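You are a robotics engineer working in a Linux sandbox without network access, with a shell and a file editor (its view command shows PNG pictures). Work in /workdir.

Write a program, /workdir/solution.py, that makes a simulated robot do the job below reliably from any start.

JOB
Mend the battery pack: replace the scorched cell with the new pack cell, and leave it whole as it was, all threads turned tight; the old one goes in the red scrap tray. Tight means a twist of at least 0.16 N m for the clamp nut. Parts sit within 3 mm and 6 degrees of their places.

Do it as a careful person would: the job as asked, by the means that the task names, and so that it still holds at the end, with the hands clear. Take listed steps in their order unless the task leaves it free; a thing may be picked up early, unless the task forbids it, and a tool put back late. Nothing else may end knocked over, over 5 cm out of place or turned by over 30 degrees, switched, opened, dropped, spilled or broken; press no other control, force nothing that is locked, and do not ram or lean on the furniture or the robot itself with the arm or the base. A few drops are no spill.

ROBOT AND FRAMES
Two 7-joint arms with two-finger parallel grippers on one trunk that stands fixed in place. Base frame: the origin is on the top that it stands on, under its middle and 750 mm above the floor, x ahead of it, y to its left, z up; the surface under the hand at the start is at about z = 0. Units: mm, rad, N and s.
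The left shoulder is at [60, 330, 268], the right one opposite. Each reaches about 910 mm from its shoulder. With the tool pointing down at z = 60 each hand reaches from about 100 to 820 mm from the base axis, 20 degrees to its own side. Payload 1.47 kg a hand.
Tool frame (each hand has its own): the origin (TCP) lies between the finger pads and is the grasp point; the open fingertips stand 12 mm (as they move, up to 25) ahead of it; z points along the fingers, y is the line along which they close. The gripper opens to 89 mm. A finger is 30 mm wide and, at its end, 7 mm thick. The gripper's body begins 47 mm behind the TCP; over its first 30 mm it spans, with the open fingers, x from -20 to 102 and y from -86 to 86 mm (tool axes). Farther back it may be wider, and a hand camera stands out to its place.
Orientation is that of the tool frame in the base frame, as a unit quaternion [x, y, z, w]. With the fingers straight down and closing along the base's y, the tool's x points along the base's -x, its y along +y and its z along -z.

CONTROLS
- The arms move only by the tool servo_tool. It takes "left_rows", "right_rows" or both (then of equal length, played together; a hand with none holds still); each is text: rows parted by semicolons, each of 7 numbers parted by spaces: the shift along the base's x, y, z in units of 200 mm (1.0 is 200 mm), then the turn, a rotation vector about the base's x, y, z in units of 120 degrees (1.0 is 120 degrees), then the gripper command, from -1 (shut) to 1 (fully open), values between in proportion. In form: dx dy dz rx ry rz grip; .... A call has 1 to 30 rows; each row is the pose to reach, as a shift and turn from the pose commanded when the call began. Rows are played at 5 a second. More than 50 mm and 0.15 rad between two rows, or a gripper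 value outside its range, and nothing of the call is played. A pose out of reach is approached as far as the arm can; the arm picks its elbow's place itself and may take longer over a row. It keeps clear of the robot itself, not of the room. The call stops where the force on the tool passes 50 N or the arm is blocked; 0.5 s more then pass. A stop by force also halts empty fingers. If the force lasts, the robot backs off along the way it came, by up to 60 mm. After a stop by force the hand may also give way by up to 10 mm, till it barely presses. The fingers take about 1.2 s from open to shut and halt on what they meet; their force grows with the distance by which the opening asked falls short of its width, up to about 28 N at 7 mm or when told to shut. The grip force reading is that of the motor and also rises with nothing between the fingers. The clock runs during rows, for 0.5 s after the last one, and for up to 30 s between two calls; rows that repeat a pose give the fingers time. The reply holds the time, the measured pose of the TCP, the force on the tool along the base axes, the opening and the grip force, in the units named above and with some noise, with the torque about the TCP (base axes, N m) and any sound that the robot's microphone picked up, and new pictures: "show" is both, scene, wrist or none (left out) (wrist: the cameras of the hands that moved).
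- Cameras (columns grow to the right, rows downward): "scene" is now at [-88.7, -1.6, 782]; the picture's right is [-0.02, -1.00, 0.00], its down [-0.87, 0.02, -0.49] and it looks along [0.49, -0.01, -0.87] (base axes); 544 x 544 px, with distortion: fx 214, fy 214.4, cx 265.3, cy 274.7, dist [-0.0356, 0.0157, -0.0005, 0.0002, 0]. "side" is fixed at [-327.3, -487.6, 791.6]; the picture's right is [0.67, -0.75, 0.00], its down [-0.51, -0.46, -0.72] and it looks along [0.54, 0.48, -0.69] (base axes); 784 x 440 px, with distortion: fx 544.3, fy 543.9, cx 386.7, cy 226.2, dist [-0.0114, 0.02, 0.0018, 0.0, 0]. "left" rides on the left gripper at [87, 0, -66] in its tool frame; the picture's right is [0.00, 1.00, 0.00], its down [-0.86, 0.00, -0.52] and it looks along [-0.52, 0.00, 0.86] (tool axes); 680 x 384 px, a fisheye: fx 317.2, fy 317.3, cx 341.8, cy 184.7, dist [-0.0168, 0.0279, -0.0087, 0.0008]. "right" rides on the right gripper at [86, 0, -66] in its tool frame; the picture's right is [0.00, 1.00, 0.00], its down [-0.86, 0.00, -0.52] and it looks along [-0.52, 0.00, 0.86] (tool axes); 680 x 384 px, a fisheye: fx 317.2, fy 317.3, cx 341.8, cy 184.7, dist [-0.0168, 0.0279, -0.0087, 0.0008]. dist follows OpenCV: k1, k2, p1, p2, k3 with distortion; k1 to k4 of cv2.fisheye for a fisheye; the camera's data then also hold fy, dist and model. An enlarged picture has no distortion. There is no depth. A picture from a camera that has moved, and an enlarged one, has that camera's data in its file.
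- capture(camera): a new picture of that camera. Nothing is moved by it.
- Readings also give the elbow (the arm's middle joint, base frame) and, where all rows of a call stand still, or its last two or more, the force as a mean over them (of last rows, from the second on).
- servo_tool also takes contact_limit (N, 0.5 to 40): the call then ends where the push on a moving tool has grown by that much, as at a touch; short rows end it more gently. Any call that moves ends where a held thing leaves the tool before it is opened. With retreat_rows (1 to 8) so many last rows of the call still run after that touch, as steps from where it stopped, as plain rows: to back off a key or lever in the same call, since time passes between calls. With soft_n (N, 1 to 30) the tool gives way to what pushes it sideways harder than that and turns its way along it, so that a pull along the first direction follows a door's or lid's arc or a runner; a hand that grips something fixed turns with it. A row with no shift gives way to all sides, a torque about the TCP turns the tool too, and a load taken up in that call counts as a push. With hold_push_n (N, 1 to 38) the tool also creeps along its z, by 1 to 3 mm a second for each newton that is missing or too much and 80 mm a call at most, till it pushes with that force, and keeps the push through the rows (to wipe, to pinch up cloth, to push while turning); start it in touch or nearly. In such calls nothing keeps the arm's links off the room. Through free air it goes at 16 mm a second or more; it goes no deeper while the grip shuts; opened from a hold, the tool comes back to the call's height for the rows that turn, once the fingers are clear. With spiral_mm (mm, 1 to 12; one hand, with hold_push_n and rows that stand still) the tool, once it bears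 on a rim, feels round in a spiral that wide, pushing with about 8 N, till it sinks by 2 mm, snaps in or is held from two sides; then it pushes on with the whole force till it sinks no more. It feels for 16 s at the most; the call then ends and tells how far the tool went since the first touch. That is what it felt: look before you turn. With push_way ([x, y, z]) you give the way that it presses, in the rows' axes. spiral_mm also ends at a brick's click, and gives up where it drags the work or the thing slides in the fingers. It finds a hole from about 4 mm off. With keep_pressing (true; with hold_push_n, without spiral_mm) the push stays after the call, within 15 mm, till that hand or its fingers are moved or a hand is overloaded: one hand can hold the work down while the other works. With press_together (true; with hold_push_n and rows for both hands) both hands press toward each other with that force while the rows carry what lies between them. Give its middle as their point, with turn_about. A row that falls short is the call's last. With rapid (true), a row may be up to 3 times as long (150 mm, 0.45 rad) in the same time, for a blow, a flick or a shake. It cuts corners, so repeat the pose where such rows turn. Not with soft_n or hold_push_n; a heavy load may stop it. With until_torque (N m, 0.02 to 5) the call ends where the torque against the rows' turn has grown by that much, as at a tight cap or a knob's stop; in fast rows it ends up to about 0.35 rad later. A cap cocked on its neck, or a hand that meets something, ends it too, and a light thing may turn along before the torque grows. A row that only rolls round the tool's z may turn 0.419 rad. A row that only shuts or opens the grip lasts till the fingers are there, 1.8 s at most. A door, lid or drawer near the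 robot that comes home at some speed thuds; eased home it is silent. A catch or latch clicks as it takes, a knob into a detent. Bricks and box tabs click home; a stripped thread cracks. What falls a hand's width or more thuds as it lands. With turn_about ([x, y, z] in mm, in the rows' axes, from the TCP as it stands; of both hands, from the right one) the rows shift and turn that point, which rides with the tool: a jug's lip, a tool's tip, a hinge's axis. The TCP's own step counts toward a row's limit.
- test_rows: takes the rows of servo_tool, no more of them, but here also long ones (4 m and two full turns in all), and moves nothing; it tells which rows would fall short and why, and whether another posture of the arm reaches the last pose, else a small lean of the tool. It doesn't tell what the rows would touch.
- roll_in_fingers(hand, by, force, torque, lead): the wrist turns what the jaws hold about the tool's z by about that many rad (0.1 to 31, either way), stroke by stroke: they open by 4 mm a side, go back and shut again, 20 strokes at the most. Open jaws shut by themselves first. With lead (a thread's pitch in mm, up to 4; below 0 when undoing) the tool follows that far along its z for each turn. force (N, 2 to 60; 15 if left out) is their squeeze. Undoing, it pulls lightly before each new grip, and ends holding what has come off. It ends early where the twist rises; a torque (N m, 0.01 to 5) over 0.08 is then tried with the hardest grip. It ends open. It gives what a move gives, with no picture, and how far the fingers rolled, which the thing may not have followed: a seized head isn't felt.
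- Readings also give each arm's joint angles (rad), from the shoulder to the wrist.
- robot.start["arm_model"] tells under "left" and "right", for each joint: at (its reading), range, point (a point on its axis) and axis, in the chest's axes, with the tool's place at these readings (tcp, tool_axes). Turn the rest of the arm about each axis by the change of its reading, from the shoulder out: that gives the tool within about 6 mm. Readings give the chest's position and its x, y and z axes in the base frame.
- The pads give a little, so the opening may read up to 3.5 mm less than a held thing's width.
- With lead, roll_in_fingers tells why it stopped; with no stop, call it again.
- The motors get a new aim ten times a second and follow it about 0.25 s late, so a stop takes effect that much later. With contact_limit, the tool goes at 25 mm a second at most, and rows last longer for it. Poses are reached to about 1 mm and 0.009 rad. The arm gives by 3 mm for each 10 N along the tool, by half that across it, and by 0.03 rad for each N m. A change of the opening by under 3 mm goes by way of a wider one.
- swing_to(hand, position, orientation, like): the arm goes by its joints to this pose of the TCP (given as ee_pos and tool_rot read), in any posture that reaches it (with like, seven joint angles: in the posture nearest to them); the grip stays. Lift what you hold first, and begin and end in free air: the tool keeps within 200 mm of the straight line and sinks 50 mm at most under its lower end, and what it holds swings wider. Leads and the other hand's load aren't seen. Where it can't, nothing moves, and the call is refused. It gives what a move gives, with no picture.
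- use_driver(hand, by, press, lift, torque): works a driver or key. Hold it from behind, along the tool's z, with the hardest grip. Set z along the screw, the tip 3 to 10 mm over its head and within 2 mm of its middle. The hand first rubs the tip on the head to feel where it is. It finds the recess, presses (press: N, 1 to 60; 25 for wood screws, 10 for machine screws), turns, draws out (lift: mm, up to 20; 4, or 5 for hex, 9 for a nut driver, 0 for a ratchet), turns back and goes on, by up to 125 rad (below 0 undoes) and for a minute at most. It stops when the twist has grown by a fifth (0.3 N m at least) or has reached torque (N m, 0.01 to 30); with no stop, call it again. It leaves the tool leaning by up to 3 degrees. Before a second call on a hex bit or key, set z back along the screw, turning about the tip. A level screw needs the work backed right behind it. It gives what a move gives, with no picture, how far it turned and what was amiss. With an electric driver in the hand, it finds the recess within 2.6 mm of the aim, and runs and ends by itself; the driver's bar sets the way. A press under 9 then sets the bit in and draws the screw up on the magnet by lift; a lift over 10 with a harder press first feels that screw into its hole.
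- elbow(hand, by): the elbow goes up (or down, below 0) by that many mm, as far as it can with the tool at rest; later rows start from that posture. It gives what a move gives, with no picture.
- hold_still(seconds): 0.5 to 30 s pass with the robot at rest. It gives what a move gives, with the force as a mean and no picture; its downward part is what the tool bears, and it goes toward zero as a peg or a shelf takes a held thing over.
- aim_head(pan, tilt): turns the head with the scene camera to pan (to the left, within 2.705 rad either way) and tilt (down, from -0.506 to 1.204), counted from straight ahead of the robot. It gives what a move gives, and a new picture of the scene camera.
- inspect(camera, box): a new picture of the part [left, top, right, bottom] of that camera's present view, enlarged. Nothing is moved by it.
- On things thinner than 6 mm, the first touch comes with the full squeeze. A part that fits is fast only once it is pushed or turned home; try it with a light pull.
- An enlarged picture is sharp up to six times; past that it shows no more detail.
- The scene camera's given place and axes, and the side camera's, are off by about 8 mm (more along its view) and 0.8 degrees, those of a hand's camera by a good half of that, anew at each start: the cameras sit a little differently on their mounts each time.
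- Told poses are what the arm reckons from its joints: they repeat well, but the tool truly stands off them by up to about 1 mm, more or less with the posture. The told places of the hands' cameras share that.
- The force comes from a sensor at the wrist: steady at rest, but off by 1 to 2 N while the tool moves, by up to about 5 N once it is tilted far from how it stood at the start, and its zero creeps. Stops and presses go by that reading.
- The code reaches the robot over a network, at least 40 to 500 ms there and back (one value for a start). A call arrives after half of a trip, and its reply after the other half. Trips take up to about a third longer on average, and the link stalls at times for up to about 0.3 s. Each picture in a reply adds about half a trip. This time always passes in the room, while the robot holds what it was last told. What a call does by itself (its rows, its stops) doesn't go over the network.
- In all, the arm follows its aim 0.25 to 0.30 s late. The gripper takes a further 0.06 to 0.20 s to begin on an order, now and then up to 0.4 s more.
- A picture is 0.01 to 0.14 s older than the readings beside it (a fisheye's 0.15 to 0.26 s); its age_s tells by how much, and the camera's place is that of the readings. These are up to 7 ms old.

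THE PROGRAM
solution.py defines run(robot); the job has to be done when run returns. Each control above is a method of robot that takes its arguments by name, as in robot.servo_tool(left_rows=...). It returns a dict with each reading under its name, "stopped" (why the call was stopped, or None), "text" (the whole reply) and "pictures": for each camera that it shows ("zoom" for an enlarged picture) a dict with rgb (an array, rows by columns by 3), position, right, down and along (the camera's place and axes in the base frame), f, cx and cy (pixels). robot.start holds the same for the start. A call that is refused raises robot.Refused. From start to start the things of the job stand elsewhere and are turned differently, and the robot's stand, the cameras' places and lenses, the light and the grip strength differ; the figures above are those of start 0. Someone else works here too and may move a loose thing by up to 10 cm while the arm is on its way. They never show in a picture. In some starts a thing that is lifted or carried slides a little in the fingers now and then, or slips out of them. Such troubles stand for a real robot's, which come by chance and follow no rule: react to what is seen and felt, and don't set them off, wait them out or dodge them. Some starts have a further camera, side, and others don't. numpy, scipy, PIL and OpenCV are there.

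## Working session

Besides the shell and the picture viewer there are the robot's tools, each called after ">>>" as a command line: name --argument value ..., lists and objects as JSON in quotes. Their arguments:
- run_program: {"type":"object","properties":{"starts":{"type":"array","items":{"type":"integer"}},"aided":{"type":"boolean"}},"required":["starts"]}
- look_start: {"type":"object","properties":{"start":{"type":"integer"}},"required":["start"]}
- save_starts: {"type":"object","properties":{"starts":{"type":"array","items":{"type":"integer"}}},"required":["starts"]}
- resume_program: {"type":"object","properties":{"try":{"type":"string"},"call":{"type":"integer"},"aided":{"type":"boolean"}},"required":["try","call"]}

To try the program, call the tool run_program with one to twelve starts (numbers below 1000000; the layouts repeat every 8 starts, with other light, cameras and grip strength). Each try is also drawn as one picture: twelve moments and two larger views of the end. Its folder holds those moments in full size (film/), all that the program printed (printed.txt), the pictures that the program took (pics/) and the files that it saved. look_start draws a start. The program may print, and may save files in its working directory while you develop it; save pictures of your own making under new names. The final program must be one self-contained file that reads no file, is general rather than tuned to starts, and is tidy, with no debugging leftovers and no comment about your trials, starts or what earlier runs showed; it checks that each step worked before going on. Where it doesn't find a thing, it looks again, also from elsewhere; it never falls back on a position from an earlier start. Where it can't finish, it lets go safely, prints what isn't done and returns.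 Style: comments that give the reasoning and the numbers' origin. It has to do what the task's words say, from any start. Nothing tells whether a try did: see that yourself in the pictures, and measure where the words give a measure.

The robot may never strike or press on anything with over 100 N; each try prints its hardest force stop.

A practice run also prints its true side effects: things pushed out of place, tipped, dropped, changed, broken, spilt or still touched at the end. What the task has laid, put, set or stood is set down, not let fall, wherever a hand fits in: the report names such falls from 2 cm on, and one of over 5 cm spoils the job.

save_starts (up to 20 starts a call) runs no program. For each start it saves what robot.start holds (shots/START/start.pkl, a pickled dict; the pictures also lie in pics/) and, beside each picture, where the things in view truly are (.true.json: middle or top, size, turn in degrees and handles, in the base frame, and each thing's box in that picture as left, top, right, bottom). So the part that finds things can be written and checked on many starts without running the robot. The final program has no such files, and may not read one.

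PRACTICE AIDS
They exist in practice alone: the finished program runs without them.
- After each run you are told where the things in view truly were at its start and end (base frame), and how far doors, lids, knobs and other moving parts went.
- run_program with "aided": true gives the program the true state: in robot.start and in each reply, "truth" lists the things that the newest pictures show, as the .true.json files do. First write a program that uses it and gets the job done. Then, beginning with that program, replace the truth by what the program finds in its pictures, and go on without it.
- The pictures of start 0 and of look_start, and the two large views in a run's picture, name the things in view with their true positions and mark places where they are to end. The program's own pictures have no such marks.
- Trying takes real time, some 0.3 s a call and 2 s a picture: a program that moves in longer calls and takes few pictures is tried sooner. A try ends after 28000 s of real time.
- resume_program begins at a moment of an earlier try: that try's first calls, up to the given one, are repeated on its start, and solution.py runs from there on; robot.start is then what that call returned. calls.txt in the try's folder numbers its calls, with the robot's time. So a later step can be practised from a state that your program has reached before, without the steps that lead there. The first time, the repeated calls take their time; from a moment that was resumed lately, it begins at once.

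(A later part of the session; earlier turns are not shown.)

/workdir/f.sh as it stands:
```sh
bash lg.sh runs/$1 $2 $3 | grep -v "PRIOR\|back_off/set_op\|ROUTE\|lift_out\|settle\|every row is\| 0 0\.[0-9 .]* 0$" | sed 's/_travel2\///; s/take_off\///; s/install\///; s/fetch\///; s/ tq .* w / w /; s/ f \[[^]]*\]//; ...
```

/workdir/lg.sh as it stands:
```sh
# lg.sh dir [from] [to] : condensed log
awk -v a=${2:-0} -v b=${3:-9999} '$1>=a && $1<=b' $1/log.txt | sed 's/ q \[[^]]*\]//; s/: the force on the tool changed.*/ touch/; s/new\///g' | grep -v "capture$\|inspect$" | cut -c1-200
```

>>> run_program --starts '[86,87,88,89,90,91,92,93]'

```text
start 86: the program ran to its end; ended at 1204 s after 671 calls; force stops 0; side effects: none; picture: runs/067_start86/film.png
truly, at the start (base frame, mm): battery pack base middle [131.0, 42.0, 59.0], turned -96.0 degrees; pack cell middle [135.0, 80.0, 42.0], turned -96.0 degrees; pack cell middle [132.0, 55.0, 42.0], turned -96.0 degrees; pack cell middle [224.0, 338.0, 37.0], turned -88.0 degrees; pack cell middle [127.0, 3.0, 42.0], turned -96.0 degrees; cell spacer middle [131.0, 42.0, 60.0], turned -96.0 degrees; copper bus bar middle [131.0, 42.0, 78.0], turned -96.0 degrees; pressure pad middle [131.0, 42.0, 85.0], turned -96.0 degrees; protection board middle [131.0, 42.0, 94.0], turned -96.0 degrees; pack lid middle [131.0, 42.0, 102.0], turned -96.0 degrees; clamp nut middle [137.0, 105.0, 114.0], turned -96.0 degrees; clamp nut middle [124.0, -22.0, 114.0], turned -96.0 degrees; scorched cell middle [129.0, 29.0, 42.0], turned -96.0 degrees; red scrap tray top [200.0, -299.0, 4.0], turned -116.0 degrees; leaflet middle [318.0, 15.0, 133.0], turned -90.0 degrees; dust blower middle [328.0, 335.0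, 56.0], turned -85.0 degrees
truly, at the end (base frame, mm): battery pack base middle [144.0, 28.0, 59.0], turned -109.0 degrees; pack cell middle [156.0, 65.0, 42.0], turned -109.0 degrees; pack cell middle [148.0, 40.0, 42.0], turned -109.0 degrees; pack cell middle [139.0, 15.0, 42.0], turned -62.0 degrees; pack cell middle [131.0, -9.0, 42.0], turned -109.0 degrees; cell spacer middle [144.0, 28.0, 60.0], turned -109.0 degrees; copper bus bar middle [144.0, 28.0, 78.0], turned -109.0 degrees; pressure pad middle [143.0, 27.0, 85.0], turned -109.0 degrees; protection board middle [143.0, 27.0, 94.0], turned -109.0 degrees; pack lid middle [143.0, 27.0, 102.0], turned -109.0 degrees; clamp nut middle [164.0, 88.0, 114.0], turned -22.0 degrees; clamp nut middle [123.0, -33.0, 114.0], turned 75.0 degrees; scorched cell middle [199.0, -300.0, 37.0], turned -168.0 degrees; red scrap tray top [200.0, -299.0, 4.0], turned -116.0 degrees; green t-shirt middle [318.0, 535.0, 37.0], its own corners (two of the hem, then the upper outer ends) [[291.0, 504.0, 6.0], [302.0, 562.0, 5.0], [287.0, 624.0, 5.0], [356.0, 489.0, 5.0]], the middle of its top edge [331.0, 594.0, 41.0], 20% lying open; dust blower middle [328.0, 335.0, 56.0], turned -85.0 degrees
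372 Trying again: the lid slipped out of the fingers
668 Done: tightening the nuts

start 87: the program ran to its end; ended at 1240 s after 640 calls; force stops 0; side effects: none; picture: runs/067_start87/film.png
truly, at the start (base frame, mm): battery pack base middle [125.0, 14.0, 59.0], turned -82.0 degrees; pack cell middle [120.0, 52.0, 42.0], turned -82.0 degrees; pack cell middle [123.0, 27.0, 42.0], turned -82.0 degrees; pack cell middle [170.0, 324.0, 37.0], turned -109.0 degrees; pack cell middle [130.0, -25.0, 42.0], turned -82.0 degrees; cell spacer middle [125.0, 14.0, 60.0], turned -82.0 degrees; copper bus bar middle [125.0, 14.0, 78.0], turned -82.0 degrees; pressure pad middle [125.0, 14.0, 85.0], turned -82.0 degrees; protection board middle [125.0, 14.0, 94.0], turned -82.0 degrees; pack lid middle [125.0, 14.0, 102.0], turned -82.0 degrees; clamp nut middle [117.0, 77.0, 114.0], turned -82.0 degrees; clamp nut middle [133.0, -50.0, 114.0], turned -82.0 degrees; scorched cell middle [127.0, 1.0, 42.0], turned -82.0 degrees; red scrap tray top [223.0, -371.0, 4.0], turned -105.0 degrees; dust blower middle [328.0, 335.0, 56.0], turned -85.0 degrees; leaflet middle [318.0, 15.0, 133.0], turned -90.0 degrees
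truly, at the end (base frame, mm): battery pack base middle [124.0, 18.0, 59.0], turned -84.0 degrees; pack cell middle [119.0, 56.0, 42.0], turned -84.0 degrees; pack cell middle [122.0, 31.0, 42.0], turned -83.0 degrees; pack cell middle [125.0, 5.0, 42.0], turned 177.0 degrees; pack cell middle [128.0, -21.0, 42.0], turned -83.0 degrees; cell spacer middle [124.0, 18.0, 60.0], turned -84.0 degrees; copper bus bar middle [123.0, 18.0, 78.0], turned -84.0 degrees; pressure pad middle [123.0, 18.0, 85.0], turned -84.0 degrees; protection board middle [123.0, 18.0, 94.0], turned -84.0 degrees; pack lid middle [123.0, 18.0, 102.0], turned -84.0 degrees; clamp nut middle [117.0, 82.0, 114.0], turned 41.0 degrees; clamp nut middle [131.0, -46.0, 114.0], turned 7.0 degrees; scorched cell middle [222.0, -372.0, 37.0], turned 166.0 degrees; red scrap tray top [223.0, -371.0, 4.0], turned -105.0 degrees; green t-shirt middle [318.0, 535.0, 37.0], its own corners (two of the hem, then the upper outer ends) [[291.0, 504.0, 6.0], [302.0, 562.0, 5.0], [287.0, 623.0, 5.0], [356.0, 489.0, 5.0]], the middle of its top edge [331.0, 594.0, 41.0], 20% lying open; dust blower middle [328.0, 335.0, 56.0], turned -85.0 degrees
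637 Done: tightening the nuts

start 88: the program ran to its end; ended at 1239 s after 632 calls; force stops 0; side effects: none; picture: runs/067_start88/film.png
truly, at the start (base frame, mm): battery pack base middle [125.0, 43.0, 59.0], turned -83.0 degrees; pack cell middle [121.0, 81.0, 42.0], turned -83.0 degrees; pack cell middle [124.0, 56.0, 42.0], turned -83.0 degrees; pack cell middle [221.0, 313.0, 37.0], turned -66.0 degrees; pack cell middle [130.0, 4.0, 42.0], turned -83.0 degrees; cell spacer middle [125.0, 43.0, 60.0], turned -83.0 degrees; copper bus bar middle [125.0, 43.0, 78.0], turned -83.0 degrees; pressure pad middle [125.0, 43.0, 85.0], turned -83.0 degrees; protection board middle [125.0, 43.0, 94.0], turned -83.0 degrees; pack lid middle [125.0, 43.0, 102.0], turned -83.0 degrees; clamp nut middle [118.0, 106.0, 114.0], turned -83.0 degrees; clamp nut middle [133.0, -21.0, 114.0], turned -83.0 degrees; scorched cell middle [127.0, 30.0, 42.0], turned -83.0 degrees; red scrap tray top [200.0, -357.0, 4.0], turned -75.0 degrees; leaflet middle [319.0, 2.0, 133.0], turned -90.0 degrees; dust blower middle [328.0, 335.0, 56.0], turned -85.0 degrees
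truly, at the end (base frame, mm): battery pack base middle [126.0, 36.0, 59.0], turned -81.0 degrees; pack cell middle [120.0, 75.0, 42.0], turned -81.0 degrees; pack cell middle [124.0, 50.0, 42.0], turned -81.0 degrees; pack cell middle [128.0, 24.0, 42.0], turned -2.0 degrees; pack cell middle [131.0, -2.0, 42.0], turned -81.0 degrees; cell spacer middle [126.0, 37.0, 60.0], turned -81.0 degrees; copper bus bar middle [126.0, 37.0, 78.0], turned -81.0 degrees; pressure pad middle [126.0, 37.0, 85.0], turned -81.0 degrees; protection board middle [126.0, 36.0, 94.0], turned -81.0 degrees; pack lid middle [126.0, 36.0, 102.0], turned -81.0 degrees; clamp nut middle [116.0, 100.0, 114.0], turned -22.0 degrees; clamp nut middle [136.0, -27.0, 114.0], turned 39.0 degrees; scorched cell middle [200.0, -357.0, 37.0], turned 170.0 degrees; red scrap tray top [200.0, -357.0, 4.0], turned -75.0 degrees; green t-shirt middle [318.0, 535.0, 37.0], its own corners (two of the hem, then the upper outer ends) [[291.0, 504.0, 6.0], [302.0, 562.0, 5.0], [287.0, 624.0, 5.0], [356.0, 489.0, 5.0]], the middle of its top edge [331.0, 594.0, 41.0], 20% lying open; dust blower middle [328.0, 335.0, 56.0], turned -85.0 degrees
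629 Done: tightening the nuts

start 89: the program ran to its end; ended at 1269 s after 683 calls; force stops 0; side effects: none; picture: runs/067_start89/film.png
truly, at the start (base frame, mm): battery pack base middle [131.0, 45.0, 59.0], turned -83.0 degrees; pack cell middle [126.0, 83.0, 42.0], turned -83.0 degrees; pack cell middle [129.0, 58.0, 42.0], turned -83.0 degrees; pack cell middle [170.0, 326.0, 37.0], turned -86.0 degrees; pack cell middle [136.0, 6.0, 42.0], turned -83.0 degrees; cell spacer middle [131.0, 45.0, 60.0], turned -83.0 degrees; copper bus bar middle [131.0, 45.0, 78.0], turned -83.0 degrees; pressure pad middle [131.0, 45.0, 85.0], turned -83.0 degrees; protection board middle [131.0, 45.0, 94.0], turned -83.0 degrees; pack lid middle [131.0, 45.0, 102.0], turned -83.0 degrees; clamp nut middle [123.0, 108.0, 114.0], turned -83.0 degrees; clamp nut middle [139.0, -19.0, 114.0], turned -83.0 degrees; scorched cell middle [132.0, 32.0, 42.0], turned -83.0 degrees; red scrap tray top [189.0, -347.0, 4.0], turned -124.0 degrees; leaflet middle [318.0, 15.0, 133.0], turned -90.0 degrees; folded t-shirt middle [540.0, 98.0, 31.0], turned 1.0 degrees
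truly, at the end (base frame, mm): battery pack base middle [131.0, 46.0, 59.0], turned -81.0 degrees; pack cell middle [125.0, 84.0, 42.0], turned -81.0 degrees; pack cell middle [129.0, 59.0, 42.0], turned -81.0 degrees; pack cell middle [133.0, 33.0, 42.0], turned -164.0 degrees; pack cell middle [137.0, 8.0, 42.0], turned -81.0 degrees; cell spacer middle [131.0, 46.0, 60.0], turned -81.0 degrees; copper bus bar middle [131.0, 46.0, 78.0], turned -81.0 degrees; pressure pad middle [131.0, 46.0, 85.0], turned -81.0 degrees; protection board middle [131.0, 46.0, 94.0], turned -81.0 degrees; pack lid middle [131.0, 46.0, 102.0], turned -81.0 degrees; clamp nut middle [121.0, 109.0, 114.0], turned 177.0 degrees; clamp nut middle [141.0, -17.0, 114.0], turned 98.0 degrees; scorched cell middle [188.0, -346.0, 37.0], turned 165.0 degrees; red scrap tray top [189.0, -347.0, 4.0], turned -124.0 degrees; green t-shirt middle [318.0, 535.0, 37.0], its own corners (two of the hem, then the upper outer ends) [[291.0, 504.0, 6.0], [302.0, 562.0, 5.0], [287.0, 623.0, 5.0], [356.0, 489.0, 5.0]], the middle of its top edge [331.0, 594.0, 41.0], 20% lying open; dust blower middle [328.0, 335.0, 56.0], turned -85.0 degrees
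349 Trying again: the protection board has been moved
366 Trying again: no hand got round the protection board
377 Trying again: the fingers met something on their way down
680 Done: tightening the nuts

start 90: the program ran to its end; ended at 1160 s after 648 calls; force stops 0; side effects: none; picture: runs/067_start90/film.png
truly, at the start (base frame, mm): battery pack base middle [139.0, 31.0, 59.0], turned -95.0 degrees; pack cell middle [142.0, 70.0, 42.0], turned -95.0 degrees; pack cell middle [140.0, 44.0, 42.0], turned -95.0 degrees; pack cell middle [200.0, 304.0, 37.0], turned -57.0 degrees; pack cell middle [135.0, -8.0, 42.0], turned -95.0 degrees; cell spacer middle [139.0, 31.0, 60.0], turned -95.0 degrees; copper bus bar middle [139.0, 31.0, 78.0], turned -95.0 degrees; pressure pad middle [139.0, 31.0, 85.0], turned -95.0 degrees; protection board middle [139.0, 31.0, 94.0], turned -95.0 degrees; pack lid middle [139.0, 31.0, 102.0], turned -95.0 degrees; clamp nut middle [145.0, 95.0, 114.0], turned -95.0 degrees; clamp nut middle [133.0, -33.0, 114.0], turned -95.0 degrees; scorched cell middle [137.0, 18.0, 42.0], turned -95.0 degrees; red scrap tray top [210.0, -330.0, 4.0], turned -106.0 degrees; leaflet middle [318.0, 15.0, 133.0], turned -90.0 degrees; dust blower middle [328.0, 335.0, 56.0], turned -85.0 degrees
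truly, at the end (base frame, mm): battery pack base middle [136.0, 35.0, 59.0], turned -96.0 degrees; pack cell middle [140.0, 74.0, 42.0], turned -96.0 degrees; pack cell middle [137.0, 48.0, 42.0], turned -96.0 degrees; pack cell middle [135.0, 21.0, 42.0], turned -130.0 degrees; pack cell middle [132.0, -4.0, 42.0], turned -96.0 degrees; cell spacer middle [136.0, 35.0, 60.0], turned -96.0 degrees; copper bus bar middle [136.0, 35.0, 78.0], turned -96.0 degrees; pressure pad middle [136.0, 35.0, 85.0], turned -96.0 degrees; protection board middle [136.0, 35.0, 94.0], turned -96.0 degrees; pack lid middle [136.0, 35.0, 102.0], turned -96.0 degrees; clamp nut middle [143.0, 98.0, 114.0], turned -13.0 degrees; clamp nut middle [129.0, -29.0, 114.0], turned 83.0 degrees; scorched cell middle [209.0, -330.0, 37.0], turned -171.0 degrees; red scrap tray top [210.0, -330.0, 4.0], turned -106.0 degrees; green t-shirt middle [318.0, 535.0, 37.0], its own corners (two of the hem, then the upper outer ends) [[291.0, 504.0, 6.0], [302.0, 562.0, 5.0], [287.0, 623.0, 5.0], [356.0, 489.0, 5.0]], the middle of its top edge [331.0, 594.0, 41.0], 20% lying open; dust blower middle [328.0, 335.0, 56.0], turned -85.0 degrees
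300 Trying again: the bus bar slipped out of the fingers
645 Done: tightening the nuts

start 91: the program ran to its end; ended at 1400 s after 648 calls; force stops 0; side effects: none; picture: runs/067_start91/film.png
truly, at the start (base frame, mm): battery pack base middle [108.0, -10.0, 59.0], turned -89.0 degrees; pack cell middle [107.0, 29.0, 42.0], turned -89.0 degrees; pack cell middle [108.0, 3.0, 42.0], turned -89.0 degrees; pack cell middle [201.0, 337.0, 37.0], turned -112.0 degrees; pack cell middle [109.0, -49.0, 42.0], turned -89.0 degrees; cell spacer middle [108.0, -10.0, 60.0], turned -89.0 degrees; copper bus bar middle [108.0, -10.0, 78.0], turned -89.0 degrees; pressure pad middle [108.0, -10.0, 85.0], turned -89.0 degrees; protection board middle [108.0, -10.0, 94.0], turned -89.0 degrees; pack lid middle [108.0, -10.0, 102.0], turned -89.0 degrees; clamp nut middle [106.0, 54.0, 114.0], turned -89.0 degrees; clamp nut middle [110.0, -74.0, 114.0], turned -89.0 degrees; scorched cell middle [108.0, -23.0, 42.0], turned -89.0 degrees; red scrap tray top [204.0, -347.0, 4.0], turned -64.0 degrees; leaflet middle [301.0, -9.0, 133.0], turned -89.0 degrees; folded t-shirt middle [540.0, 98.0, 31.0], turned 1.0 degrees
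truly, at the end (base frame, mm): battery pack base middle [99.0, -15.0, 59.0], turned -93.0 degrees; pack cell middle [101.0, 24.0, 42.0], turned -93.0 degrees; pack cell middle [100.0, -2.0, 42.0], turned -92.0 degrees; pack cell middle [99.0, -28.0, 42.0], turned -173.0 degrees; pack cell middle [97.0, -54.0, 42.0], turned -93.0 degrees; cell spacer middle [99.0, -15.0, 60.0], turned -93.0 degrees; copper bus bar middle [99.0, -15.0, 78.0], turned -93.0 degrees; pressure pad middle [99.0, -15.0, 85.0], turned -93.0 degrees; protection board middle [99.0, -16.0, 94.0], turned -93.0 degrees; pack lid middle [99.0, -16.0, 102.0], turned -93.0 degrees; clamp nut middle [102.0, 49.0, 114.0], turned -29.0 degrees; clamp nut middle [96.0, -79.0, 114.0], turned 80.0 degrees; scorched cell middle [204.0, -348.0, 37.0], turned 173.0 degrees; red scrap tray top [204.0, -347.0, 4.0], turned -64.0 degrees; green t-shirt middle [318.0, 535.0, 37.0], its own corners (two of the hem, then the upper outer ends) [[291.0, 504.0, 6.0], [302.0, 562.0, 5.0], [287.0, 624.0, 5.0], [356.0, 489.0, 5.0]], the middle of its top edge [331.0, 594.0, 41.0], 20% lying open; dust blower middle [328.0, 335.0, 56.0], turned -85.0 degrees
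645 Done: tightening the nuts

start 92: the program ran to its end; ended at 892 s after 658 calls; force stops 0; side effects: none; picture: runs/067_start92/film.png
truly, at the start (base frame, mm): battery pack base middle [136.0, 47.0, 59.0], turned -99.0 degrees; pack cell middle [142.0, 86.0, 42.0], turned -99.0 degrees; pack cell middle [138.0, 60.0, 42.0], turned -99.0 degrees; pack cell middle [219.0, 300.0, 37.0], turned -82.0 degrees; pack cell middle [130.0, 9.0, 42.0], turned -99.0 degrees; cell spacer middle [136.0, 47.0, 60.0], turned -99.0 degrees; copper bus bar middle [136.0, 47.0, 78.0], turned -99.0 degrees; pressure pad middle [136.0, 47.0, 85.0], turned -99.0 degrees; protection board middle [136.0, 47.0, 94.0], turned -99.0 degrees; pack lid middle [136.0, 47.0, 102.0], turned -99.0 degrees; clamp nut middle [146.0, 110.0, 114.0], turned -99.0 degrees; clamp nut middle [126.0, -16.0, 114.0], turned -99.0 degrees; scorched cell middle [134.0, 34.0, 42.0], turned -99.0 degrees; red scrap tray top [183.0, -311.0, 4.0], turned -97.0 degrees; leaflet middle [318.0, 15.0, 133.0], turned -90.0 degrees; dust blower middle [328.0, 335.0, 56.0], turned -85.0 degrees
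truly, at the end (base frame, mm): battery pack base middle [136.0, 47.0, 59.0], turned -99.0 degrees; pack cell middle [142.0, 85.0, 43.0], turned -98.0 degrees; pack cell middle [138.0, 59.0, 43.0], turned -98.0 degrees; pack cell middle [219.0, 300.0, 37.0], turned -82.0 degrees; pack cell middle [130.0, 8.0, 43.0], turned -98.0 degrees; cell spacer middle [136.0, 46.0, 60.0], turned -99.0 degrees; copper bus bar middle [300.0, -294.0, 3.0], turned 90.0 degrees; pressure pad middle [361.0, -330.0, 4.0], turned -90.0 degrees; protection board middle [433.0, -546.0, 6.0], turned 90.0 degrees; pack lid middle [504.0, -534.0, 5.0], turned 90.0 degrees; clamp nut middle [288.0, -414.0, 8.0], turned 73.0 degrees; clamp nut middle [263.0, -462.0, 8.0], turned 77.0 degrees; scorched cell middle [336.0, -474.0, 9.0], turned 0.0 degrees; red scrap tray top [183.0, -311.0, 4.0], turned -97.0 degrees; green t-shirt middle [318.0, 535.0, 37.0], its own corners (two of the hem, then the upper outer ends) [[291.0, 504.0, 6.0], [302.0, 562.0, 5.0], [287.0, 624.0, 5.0], [356.0, 489.0, 5.0]], the middle of its top edge [331.0, 594.0, 41.0], 20% lying open; dust blower middle [328.0, 335.0, 56.0], turned -85.0 degrees
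224 Trying again: the scorched cell slipped out of the fingers
301 Trying again: the right arm did not get where it was sent
370 Trying again: the right arm did not get where it was sent
438 Trying again: the right arm did not get where it was sent
505 Trying again: the right arm did not get where it was sent
573 Trying again: the right arm did not get where it was sent
642 Trying again: the right arm did not get where it was sent
642 Giving up: it did not work in 7 attempts
642 Not done: putting the scorched cell in the red tray; fitting the new cell; fitting the bus bar; fitting the pressure pad

start 93: the program ran to its end; ended at 1399 s after 619 calls; force stops 0; side effects: none; picture: runs/067_start93/film.png
truly, at the start (base frame, mm): battery pack base middle [143.0, 35.0, 59.0], turned -93.0 degrees; pack cell middle [145.0, 74.0, 42.0], turned -93.0 degrees; pack cell middle [144.0, 48.0, 42.0], turned -93.0 degrees; pack cell middle [226.0, 306.0, 37.0], turned -77.0 degrees; pack cell middle [141.0, -4.0, 42.0], turned -93.0 degrees; cell spacer middle [143.0, 35.0, 60.0], turned -93.0 degrees; copper bus bar middle [143.0, 35.0, 78.0], turned -93.0 degrees; pressure pad middle [143.0, 35.0, 85.0], turned -93.0 degrees; protection board middle [143.0, 35.0, 94.0], turned -93.0 degrees; pack lid middle [143.0, 35.0, 102.0], turned -93.0 degrees; clamp nut middle [146.0, 99.0, 114.0], turned -93.0 degrees; clamp nut middle [140.0, -29.0, 114.0], turned -93.0 degrees; scorched cell middle [143.0, 22.0, 42.0], turned -93.0 degrees; red scrap tray top [225.0, -331.0, 4.0], turned -59.0 degrees; leaflet middle [318.0, 15.0, 133.0], turned -90.0 degrees; dust blower middle [328.0, 335.0, 56.0], turned -85.0 degrees
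truly, at the end (base frame, mm): battery pack base middle [144.0, 36.0, 59.0], turned -92.0 degrees; pack cell middle [145.0, 75.0, 42.0], turned -92.0 degrees; pack cell middle [145.0, 49.0, 42.0], turned -92.0 degrees; pack cell middle [143.0, 23.0, 42.0], turned -15.0 degrees; pack cell middle [143.0, -2.0, 42.0], turned -92.0 degrees; cell spacer middle [144.0, 37.0, 60.0], turned -92.0 degrees; pressure pad middle [144.0, 36.0, 85.0], turned -92.0 degrees; protection board middle [144.0, 36.0, 94.0], turned -92.0 degrees; pack lid middle [144.0, 36.0, 102.0], turned -92.0 degrees; clamp nut middle [147.0, 100.0, 114.0], turned -24.0 degrees; clamp nut middle [142.0, -28.0, 114.0], turned 85.0 degrees; scorched cell middle [225.0, -331.0, 37.0], turned 180.0 degrees; red scrap tray top [225.0, -331.0, 4.0], turned -59.0 degrees; green t-shirt middle [318.0, 535.0, 37.0], its own corners (two of the hem, then the upper outer ends) [[291.0, 504.0, 6.0], [302.0, 562.0, 5.0], [287.0, 623.0, 5.0], [356.0, 489.0, 5.0]], the middle of its top edge [331.0, 594.0, 41.0], 20% lying open; dust blower middle [328.0, 335.0, 56.0], turned -85.0 degrees; washing basket middle [198.0, 540.0, 30.0], turned -90.0 degrees
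616 Done: tightening the nuts
```

```bash
cd /workdir && bash f.sh 067_start92 216 303; echo ------; bash f.sh 067_start86 366 420
```

```text
216 SIGHT spacer [135.8 46.4 64. 81.3 0. ] 0.75 0.76 0.74 0.71 
217 scrap/take/reach_down/travel r [134.1 34.8 118.6] w 25.5  
219 scrap/take/reach_down/feel r [134.4 35.4 94.3] w 25.5  
220 scrap/take/grasp/set_opening r [134.4 35.4 94.4] w 18.5  
224 scrap/travel r [ 176.4 -265. 262. ] w 0.0 stopped in row 14 (right hand): the held thing left the tool; the commanded pose is 
224 ## Trying again: the scorched cell slipped out of the fingers
225 back_off r [ 177. -264.1 302.6] w 0.0  
226 look_for/travel r [ 180.7 -262. 333.6] w 38.1  
233 look_for/travel r [ 180.1 -261.9 493.3] w 38.1  
238 SIGHT scorched cell [ 175.3 -103.4 18. 7.5 0. ] 0.81 0.80 0.77 
239 look_for/locate/travel r [ 176. -102.7 108.6] w 38.1  
247 SIGHT scorched cell [ 174.7 -104.1 18. 7.4 0. ] 0.30 0.83 0.25 0.73 0.83 
248 scrap/pick_up/travel r [ 175.1 -103.8 108.7] w 38.1  
257 SIGHT scorched cell [ 174.4 -104.2 18. 7.4 0. ] 0.25 0.77 0.36 0.67 0.77 
259 scrap/pick_up/travel r [ 151.7 -106.8 62. ] w 31.8  
260 scrap/pick_up/take/reach_down/travel r [ 151.7 -107.1 52. ] w 31.8  
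263 scrap/pick_up/take/reach_down/feel r [ 150.8 -106.8 26.2] w 31.8  
264 scrap/pick_up/take/grasp/set_opening r [ 150.8 -106.8 26.2] w 18.1  
268 scrap/travel r [ 183.6 -310.8 263.3] w 18.1  
270 SIGHT red tray [ 182.1 -310.6 26. 83.1 0. ] 0.70 0.69 0.71 0.68 
271  right (row 4: joint 2, 4 at its end (1 is at the shoulder); short by 14.0 m
272  right (row 4: joint 2, 4 at its end (1 is at the shoulder); short by 26.0 m
273  right (row 4: joint 2, 4 at its end (1 is at the shoulder); short by 33.0 m
274  right (row 4: joint 2, 4 at its end (1 is at the shoulder); short by 38.0 m
275  right (row 4: joint 2, 4 at its end (1 is at the shoulder); short by 36.0 m
276  right (row 4: joint 2, 4, 7 at its end (1 is at the shoulder); short by 26.
277  right (row 4: joint 2, 4, 7 at its end (1 is at the shoulder); short by 38.
278  right (row 4: the arm would meet the robot's body; short by 205.0 mm and 0.
279  right (row 4: the arm would meet the robot's body; short by 104.0 mm and 0.
280  right (row 4: the arm would meet the robot's body; short by 212.0 mm and 0.
281  right (row 4: the arm would meet the robot's body; short by 205.0 mm and 0.
282  right (row 4: the arm would meet the robot's body; short by 193.0 mm and 0.
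283  right (row 4: the arm would meet the robot's body; short by 212.0 mm and 0.
284  right (row 4: the arm would meet the robot's body; short by 179.0 mm and 0.
285  right (row 4: the arm would meet the robot's body; short by 96.0 mm and 0.0
286  right (row 4: the arm would meet the robot's body; short by 211.0 mm and 0.
287  right (row 4: the arm would meet the robot's body; short by 202.0 mm and 0.
288  right (row 4: the arm would meet the robot's body; short by 190.0 mm and 0.
289  right (row 4: the arm would meet the robot's body; short by 209.0 mm and 0.
290  right (row 4: the arm would meet the robot's body; short by 108.0 mm and 0.
291  right (row 4: joint 2, 4 at its end (1 is at the shoulder); short by 44.0 m
292  right (row 4: the arm would meet the robot's body; short by 193.0 mm and 0.
293  right (row 4: joint 2, 4 at its end (1 is at the shoulder); short by 43.0 m
294  right (row 4: the arm would meet the robot's body; short by 77.0 mm and 0.0
295  right (row 4: joint 2, 4 at its end (1 is at the shoulder); short by 49.0 m
296  right (row 4: the arm would meet the robot's body; short by 163.0 mm and 0.
297  right (row 4: joint 2, 4 at its end (1 is at the shoulder); short by 46.0 m
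298  right (row 4: the arm would meet the robot's body; short by 107.0 mm and 0.
299  right (row 4: joint 2, 4 at its end (1 is at the shoulder); short by 43.0 m
300  right (row 4: the arm would meet the robot's body; short by 205.0 mm and 0.
301 scrap/set_down/travel r [ 197.7 -263.1 82.5] w 18.1  
301 ## Trying again: the right arm did not get where it was sent

------
366 pick_up/take/reach_down/travel r [ 503.5 -534.6 50.8] w 54.0  
368 pick_up/take/reach_down/feel r [ 504. -534.6 26.3] w 54.0  
369 pick_up/take/grasp/set_opening r [ 503.9 -534.6 26.3] w 40.0  
372 ## Trying again: the lid slipped out of the fingers
373 back_off r [ 504.2 -534.9 100.5] w 0.0  
374 look_for/travel r [ 504.3 -535. 134.7] w 56.0  
376 SIGHT lid [ 499.3 -534.4 10. 268.7 -0. ] 0.98 0.98 0.36 1.00 
377 look_for/locate/travel r [ 499. -534.5 100.1] w 56.0  
379 SIGHT lid [ 499.4 -534.4 10. 268.7 -0. ] 0.97 0.97 0.97 0.97 
380 pick_up/travel r [ 499. -534.5 100.2] w 56.0  
382 SIGHT lid [ 499.4 -534.3 10. 268.7 -0. ] 0.99 0.99 0.99 0.99 
385 pick_up/travel r [ 500.2 -497.3 61.9] w 53.5  
386 pick_up/take/reach_down/travel r [ 500.3 -497.3 51.4] w 53.5  
388 pick_up/take/reach_down/feel r [ 500.7 -497.6 26.3] w 53.5  
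389 pick_up/take/grasp/set_opening r [ 500.9 -497.7 26.5] w 40.0  
395 park/set_down/travel r [ 312.2 -269.3 61.8] w 40.0  
397 HOLD lid [30.3 0. 19.7] [-0.4 0. ] 0.44 0.62 0.39 0.39 0.61 
398 park/set_down r [ 311.6 -276. 54.9] w 40.0  
399 park/set_down/feel r [ 312.4 -276. 34.5] w 40.0 stopped in row 13 (right hand) touch
400 park/set_down/release/set_opening r [ 311.6 -276.1 34.3] w 47.9  
401 park/set_down r [ 311.5 -276.2 64.7] w 47.9  
402 see_pack/travel r [128.9 39.1 186.3] w 54.0  
404 SIGHT board [130. 38.8 97. 84.8 0. ] 0.99 0.99 0.99 0.99 
405 pick_up/travel r [ 311.6 -306.3 105.3] w 55.2  
407 SIGHT lid [ 311.1 -312.7 10. 270.9 -0. ] 1.00 1.00 1.00 0.99 
410 pick_up/travel r [ 310. -312.7 61. ] w 53.5  
411 pick_up/take/reach_down/travel r [ 310.6 -312.7 51.4] w 53.5  
413 pick_up/take/reach_down/feel r [ 311.1 -312.8 26.2] w 53.5  
414 pick_up/take/grasp/set_opening r [ 310.9 -312.8 26.4] w 40.0  
418 insert/bring_over/travel r [129.4 38.7 160.4] w 40.0  
420 HOLD lid [-0.5 0.3 16.2] [-0.2 0. ] 0.73 0.83 0.49 0.22 0.40 
```

```bash
cd /workdir && cat off.py t9.py rep.py; ls runs/067_start92/pics | sed -n 60,100p | tr '\n' ' '
```

```text
import glob,sys,time,json,numpy as np,cv2
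from PIL import Image
import geo
from sol import *
np.set_printoptions(precision=2,suppress=True,linewidth=200)
def pics(s,tag): return [geo.load(f) for f in sorted(glob.glob(f'runs/016_start{s}/v???_{tag}.png'))]
def true(c,name,near=None):
    ts=[t for t in c['truth'] if t['name']==name];near=c['tcp'] if near is None else near
    t=min(ts,key=lambda t:np.linalg.norm(np.array(t['centre'])-near));return np.array([*t['centre'][:2],t['foot_top_z'][1]-2*(name=='protection board'),t['yaw']*DEG,0,0])
def diff(p,t): return np.r_[p[:3]-t[:3],wrap(p[3]-t[3],np.pi)/DEG,p[4:]/DEG]
def draw(v,rims,pose,size=400):
    o=Outline(rims);l,e,n=o.match(v,pose,1.5);u=v.project(turn_of(pose).apply(l)+pose[:3]);a=v.project(turn_of(pose).apply(np.vstack([o.points,l]))+pose[:3])
    c=(a.min(0)+a.max(0))/2;k=size/(np.ptp(a,axis=0).max()+24)
    M=np.array([[k,0,size/2-k*c[0]],[0,k,size/2-k*c[1]]]);im=cv2.warpAffine((np.clip(v.rgb/1.3,0,1)**0.7*255).astype(np.uint8),M,(size,size),flags=cv2.INTER_CUBIC)
    for p in u: cv2.circle(im,tuple(np.round(M@[*p,1]).astype(int)),1,(255,0,255),-1)
    for p in e: cv2.circle(im,tuple(np.round(M@[*p,1]).astype(int)),1,(0,255,0),-1)
    return im
def sheet(ims,cols=4):
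    ims=ims+[np.zeros_like(ims[0])]*(-len(ims)%cols)
    Image.fromarray(np.vstack([np.hstack(ims[i:i+cols]) for i in range(0,len(ims),cols)])).save('m.png')
import re
class Run:
    def __init__(s,d):
        s.d=d;s.log=open(d+'/log.txt').read().split('\n');files=[f for f in sorted(glob.glob(d+'/pics/*.png'),key=lambda f:int(f.split('/')[-1].split('_')[0])) if '/000_' not in f]
        s.calls=[int(l.split()[0]) for l in s.log if l.endswith(('capture','inspect','aim_head'))];s.file=dict(zip(s.calls,files))
    def view(s,n):
        w=max(k for k in s.calls if k<=n and 'zoom' not in s.file[k]);side=s.file[w].split('_')[-1][:-4];fix=np.zeros(6)
        for l in s.log:
            if 'FIX' in l and int(l.split()[0])<=n and side in s.file[max(k for k in s.calls if k<=int(l.split()[0]) and 'zoom' not in s.file[k])]: fix=np.array(eval(l.split('FIX')[1]))
        v=View(geo.load(s.file[w]),fix)
        return v if w==n else View(geo.load(s.file[n]),fix,v.white)
from off import *
import pickle,re
class R: start=pickle.load(open('shots/0/start.pkl','rb'))
def vec(s): return np.array(s.split(']')[0].split(),float)
def job(d,upto=60):
    r=Run(d);log='\n'.join(r.log);j=Job(R);j.room.drawing=np.array([float(x) for x in re.findall(r'LEAFLET \[(.*)\]',log)[-1].split()])-[70.5,100]
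    for side,l in zip(('left','right'),[l for l in r.log if l.endswith('survey/look capture')]): j.room.surveys[side]=r.view(int(l.split()[0]))
    p=vec([l for l in r.log if 'MOUNT' in l][-1].split('[')[1]);j.place_pack([*p[:3],p[3]*DEG,0,0])
    for l in r.log:
        if ' SIGHT ' in l and '[' in l and int(l.split()[0])<=upto:
            t=[t for t in j.room.things if t.name==l.split('SIGHT ')[1].split(' [')[0]][0];p=vec(l.split('[')[1]);t.pose=np.array([*p[:3],p[3]*DEG,p[4]*DEG,0]);t.in_pack=t.in_pack and p[2]==t.seat
    for a in j.arms: a.aim=a.rest;a.reaches=lambda s:True
    return r,j
if __name__=='__main__':
  for s in range(48,56):
    r,j=job(f'runs/029_start{s}');a=j.arm=j.arms[1];out=[];t0=time.time()
    for t in j.nuts+j.plates[::-1]:
        a.load=t;t.in_pack=False;a.hold=Hold(np.array([0,0,26.-t.height]),0,0);t.pose=j.room.parking_place(a,[p for p in j.plates if p.in_pack]);out.append('%s %d,%d,%d'%(t.name[-3:],*t.pose[:2],t.pose[3]/DEG))
    a.load=None;a=j.arms[0];a.load=j.new_cell
    for lean in (0,55):
        a.hold=Hold(np.array([0,0,10.]),0,lean*DEG)
        try: p=j.room.parking_place(a,[]);out.append('cell %d,%d,%d'%(*p[:2],p[3]/DEG))
        except Stuck: out.append('none')
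    print(s,' | '.join(out),'%.0fs'%(time.time()-t0))
  r,j=job('runs/029_start52',335);b=j.plates[2];j.arm=a=j.arms[1];b.pose=np.array([338,-389,8,-1.08,0,0])
  for w,z in ((340,341),(344,345),(348,349)):
    a.zoom=lambda *k:r.view(z);print(j.sight(b,r.view(w),b.pose,110),b.pose[:3],b.pose[3:]/DEG)
  g=j.plan_grip(b)[1];print(g.point,np.array(g[3:5])/DEG,g[5])
import glob
def rep(a,b):
    hits=[f for f in glob.glob('/workdir/src/*.py') if a in open(f).read()]
    assert len(hits)==1,(hits,a)
    s=open(hits[0]).read();assert s.count(a)==1,(s.count(a),a)
    open(hits[0],'w').write(s.replace(a,b))
def func(name,new):
    """replace a def (method or function) by name"""
    import re
    for f in glob.glob('/workdir/src/*.py'):
        s=open(f).read();m=re.search(r'^( *)def %s\(.*\n(?:\1 +.*\n|\n(?=\1 +\S))*'%name,s,re.M)
        if m: open(f,'w').write(s[:m.start()]+(new.strip('\n')+'\n' if new else '')+s[m.end()+(not new):]);return
    assert 0,name
052_right.png 053_zoom.json 053_zoom.png 056_right.json 056_right.png 057_zoom.json 057_zoom.png 061_right.json 061_right.png 062_zoom.json 062_zoom.png 106_right.json 106_right.png 107_zoom.json 107_zoom.png 109_right.json 109_right.png 110_zoom.json 110_zoom.png 150_right.json 150_right.png 151_zoom.json 151_zoom.png 153_right.json 153_right.png 154_zoom.json 154_zoom.png 167_right.json 167_right.png 168_zoom.json 168_zoom.png 175_right.json 175_right.png 176_zoom.json 176_zoom.png 178_right.json 178_right.png 179_zoom.json 179_zoom.png 191_right.json 191_right.png 
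```

```bash
cd /workdir && bash f.sh 067_start92 301 375 | grep -v "^[0-9]*  right"; awk '$1>=258 && $1<=272' runs/067_start92/log.txt | cut -c1-250; echo; grep "SIGHT \(lid\|spacer\|bus\|press\|prot\)" runs/067_start86/log.txt | awk '$1>400' | cut -c1-100
```

```text
301 scrap/set_down/travel r [ 197.7 -263.1 82.5] w 18.1  
301 ## Trying again: the right arm did not get where it was sent
306 back_off/park/set_down/travel r [ 335.7 -498.8 89.8] w 18.1  
307 back_off/park/set_down/travel r [ 335.6 -497.9 61.1] w 18.1  
309 HOLD scorched cell [23.9 0.4 8.3] [0.1 0. ] 0.91 0.92 0.23 0.28 0.31 
310 back_off/park/set_down r [ 336. -498.2 50.9] w 18.1  
311 back_off/park/set_down/feel r [ 336.2 -498.6 26.5] w 18.1 stopped in row 15 (right hand) touch
312 back_off/park/set_down/release/set_opening r [ 336.2 -498.7 26.5] w 25.5  
313 back_off/park/set_down r [ 335.9 -498.8 56. ] w 25.5  
314 back_off/see_pack/travel r [135.2 46.6 154. ] w 53.6  
316 SIGHT spacer [135.8 46.4 64. 81.3 0. ] 0.72 0.72 0.72 0.69 
317 unwind r [135.3 46.3 400.5] w 53.6  
318 unwind r [ 330.3 -330.2 399.8] w 53.6  
319 scrap/pick_up/travel r [ 335.6 -474.5 108.5] w 37.7  
325 SIGHT scorched cell [ 336.5 -474.7 18. 89.8 0. ] 0.78 0.75 0.77 0.75 
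327 scrap/pick_up/travel r [ 336. -474.2 61.5] w 31.4  
328 scrap/pick_up/take/reach_down/travel r [ 335.8 -474.3 51.5] w 31.4  
331 scrap/pick_up/take/reach_down/feel r [ 336.5 -474.5 25.9] w 31.8  
332 scrap/pick_up/take/grasp/set_opening r [ 336.9 -474.9 26.5] w 18.1  
336 scrap/travel r [ 182.7 -311.1 262.7] w 18.1  
339 SIGHT red tray [ 183. -310.7 26. 83.4 0. ] 0.79 0.79 0.79 0.54 0.82 0.81 0.82 0.38 
370 scrap/set_down/travel r [ 196.8 -287.6 96.4] w 18.1  
370 ## Trying again: the right arm did not get where it was sent
375 back_off/park/set_down/travel r [ 335.4 -474.1 61.4] w 18.1  

258 t494 scrap/pick_up/plan_grip/gets_to/leads_to/reaches test_rows every row is in reach
259 t498 scrap/pick_up/travel r [ 151.7 -106.8 62. ] f [-0.9 0.1 0.5] tq 0.0 w 31.8 g 0.0 q [ 0.5 -0.6 0.9 3. 0.7 0.7 0.6]  
260 t500 scrap/pick_up/take/reach_down/travel r [ 151.7 -107.1 52. ] f [-0.8 0.3 0.3] tq 0.0 w 31.8 g 0.0 q [ 0.6 -0.5 0.8 3. 0.7 0.6 0.6]  
261 t501 scrap/pick_up/take/reach_down/settle r [ 151.8 -107. 52.1] f [-0.9 0.2 0.2] tq 0.0 w 31.8 g 0.0 q [ 0.6 -0.5 0.8 3. 0.7 0.6 0.6]  
262 t503 scrap/pick_up/take/reach_down/settle r [ 150.8 -106.9 51.3] f [-0.8 0.1 0.2] tq 0.0 w 31.8 g 0.1 q [ 0.6 -0.5 0.8 3. 0.7 0.6 0.6]  
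263 t505 scrap/pick_up/take/reach_down/feel r [ 150.8 -106.8 26.2] f [-1. 0.3 0.1] tq 0.0 w 31.8 g 0.1 q [ 0.6 -0.4 0.8 3. 0.6 0.4 0.6]  
264 t507 scrap/pick_up/take/grasp/set_opening r [ 150.8 -106.8 26.2] f [-1. 0.1 0.2] tq 0.0 w 18.1 g 27.9 q [ 0.6 -0.4 0.8 3. 0.6 0.4 0.6]  
265 t508 scrap/pick_up/take/lift_load/lift_out r [ 150.8 -107. 28.3] f [-0.9 0.1 -0.4] tq 0.01 w 18.1 g 28.1 q [ 0.6 -0.4 0.8 3. 0.6 0.5 0.6]  
266 t509 scrap/pick_up/take/lift_load/lift_out r [ 150.7 -106.9 31.4] f [-0.9 0. -0.3] tq 0.0 w 18.1 g 27.8 q [ 0.6 -0.4 0.8 3. 0.6 0.5 0.6]  
267 t512 scrap/pick_up/take/lift_load/lift_out r [ 150.8 -107.2 61.7] f [-0.9 0.2 -0.3] tq -0.01 w 18.1 g 28.1 q [ 0.6 -0.6 0.7 3. 0.6 0.7 0.6]  
267 t512 ROUTE [ 151. -107. 263. 7. 0.] [ 168. -209. 263. 7. 0.] [ 184. -311. 263. 7. 0.]
267 t512 ROUTE [ 151. -107. 263. 7. 0.] [ 168. -209. 263. 7. 0.] [ 184. -311. 263. 7. 0.]
268 t516 scrap/locate/lookouts/travel r [ 183.6 -310.8 263.3] f [-0.7 -0.6 -0.6] tq 0.0 w 18.1 g 28.1 q [ 0.5 -1.4 -0.1 2.8 -0.1 1.8 0.3]  
269 t516 scrap/locate/look capture
270 t516 scrap/locate/spot/new/sight/zoom inspect
270 t516 SIGHT red tray [ 182.1 -310.6 26. 83.1 0. ] 0.70 0.69 0.71 0.68 
270 t516 ROUTE [ 184. -311. 263. 7. 0.] [ 221. -288. 263. -45. 0.] [ 197. -264. 263. -97. 0.]
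271 t516 scrap/<genexpr>/leads_to/reaches test_rows right hand would fall short: row 4, 5, 6 (row 4: joint 2, 4 at its end (1 is at the shoulder); short by 14.0 m
272 t516 scrap/<genexpr>/leads_to/reaches test_rows right hand would fall short: row 4, 5, 6 (row 4: joint 2, 4 at its end (1 is at the shoulder); short by 26.0 m

404 t737 SIGHT protection board [130. 38.8 97. 84.8 0. ] 0.99 0.99 0.99 0.99 
407 t744 SIGHT lid [ 311.1 -312.7 10. 270.9 -0. ] 1.00 1.00 1.00 0.99 
428 t775 SIGHT lid [129.9 39.3 107. 84.9 0. ] 0.96 0.96 0.96 0.96 
460 t834 SIGHT lid [129.7 36.6 107. 85.2 0. ] 0.75 0.75 0.75 0.75 
482 t899 SIGHT lid [129.8 34.8 107. 84.6 0. ] 0.85 0.85 0.85 0.85 
520 t966 SIGHT lid [128.9 31.6 107. 84.3 0. ] 0.78 0.78 0.78 0.79 
543 t1035 SIGHT lid [128.8 31.2 107. 84.5 0. ] 0.70 0.70 0.70 0.70 
552 t1049 SIGHT lid [128.8 31.3 107. 84.6 0. ] 0.69 0.69 0.69 0.68 
595 t1104 SIGHT lid [128.4 31.5 107. 84.5 0. ] 0.69 0.69 0.71 0.69 
640 t1156 SIGHT lid [143.2 27.3 107. 71.1 0. ] 0.66 0.66 0.19 0.64 
643 t1158 SIGHT lid [143.1 27.2 107. 71.2 0. ] 0.68 0.68 0.67 0.63 
668 t1196 SIGHT lid [142.7 27. 107. 71.3 0. ] 0.66 0.67 0.66 0.66 
```

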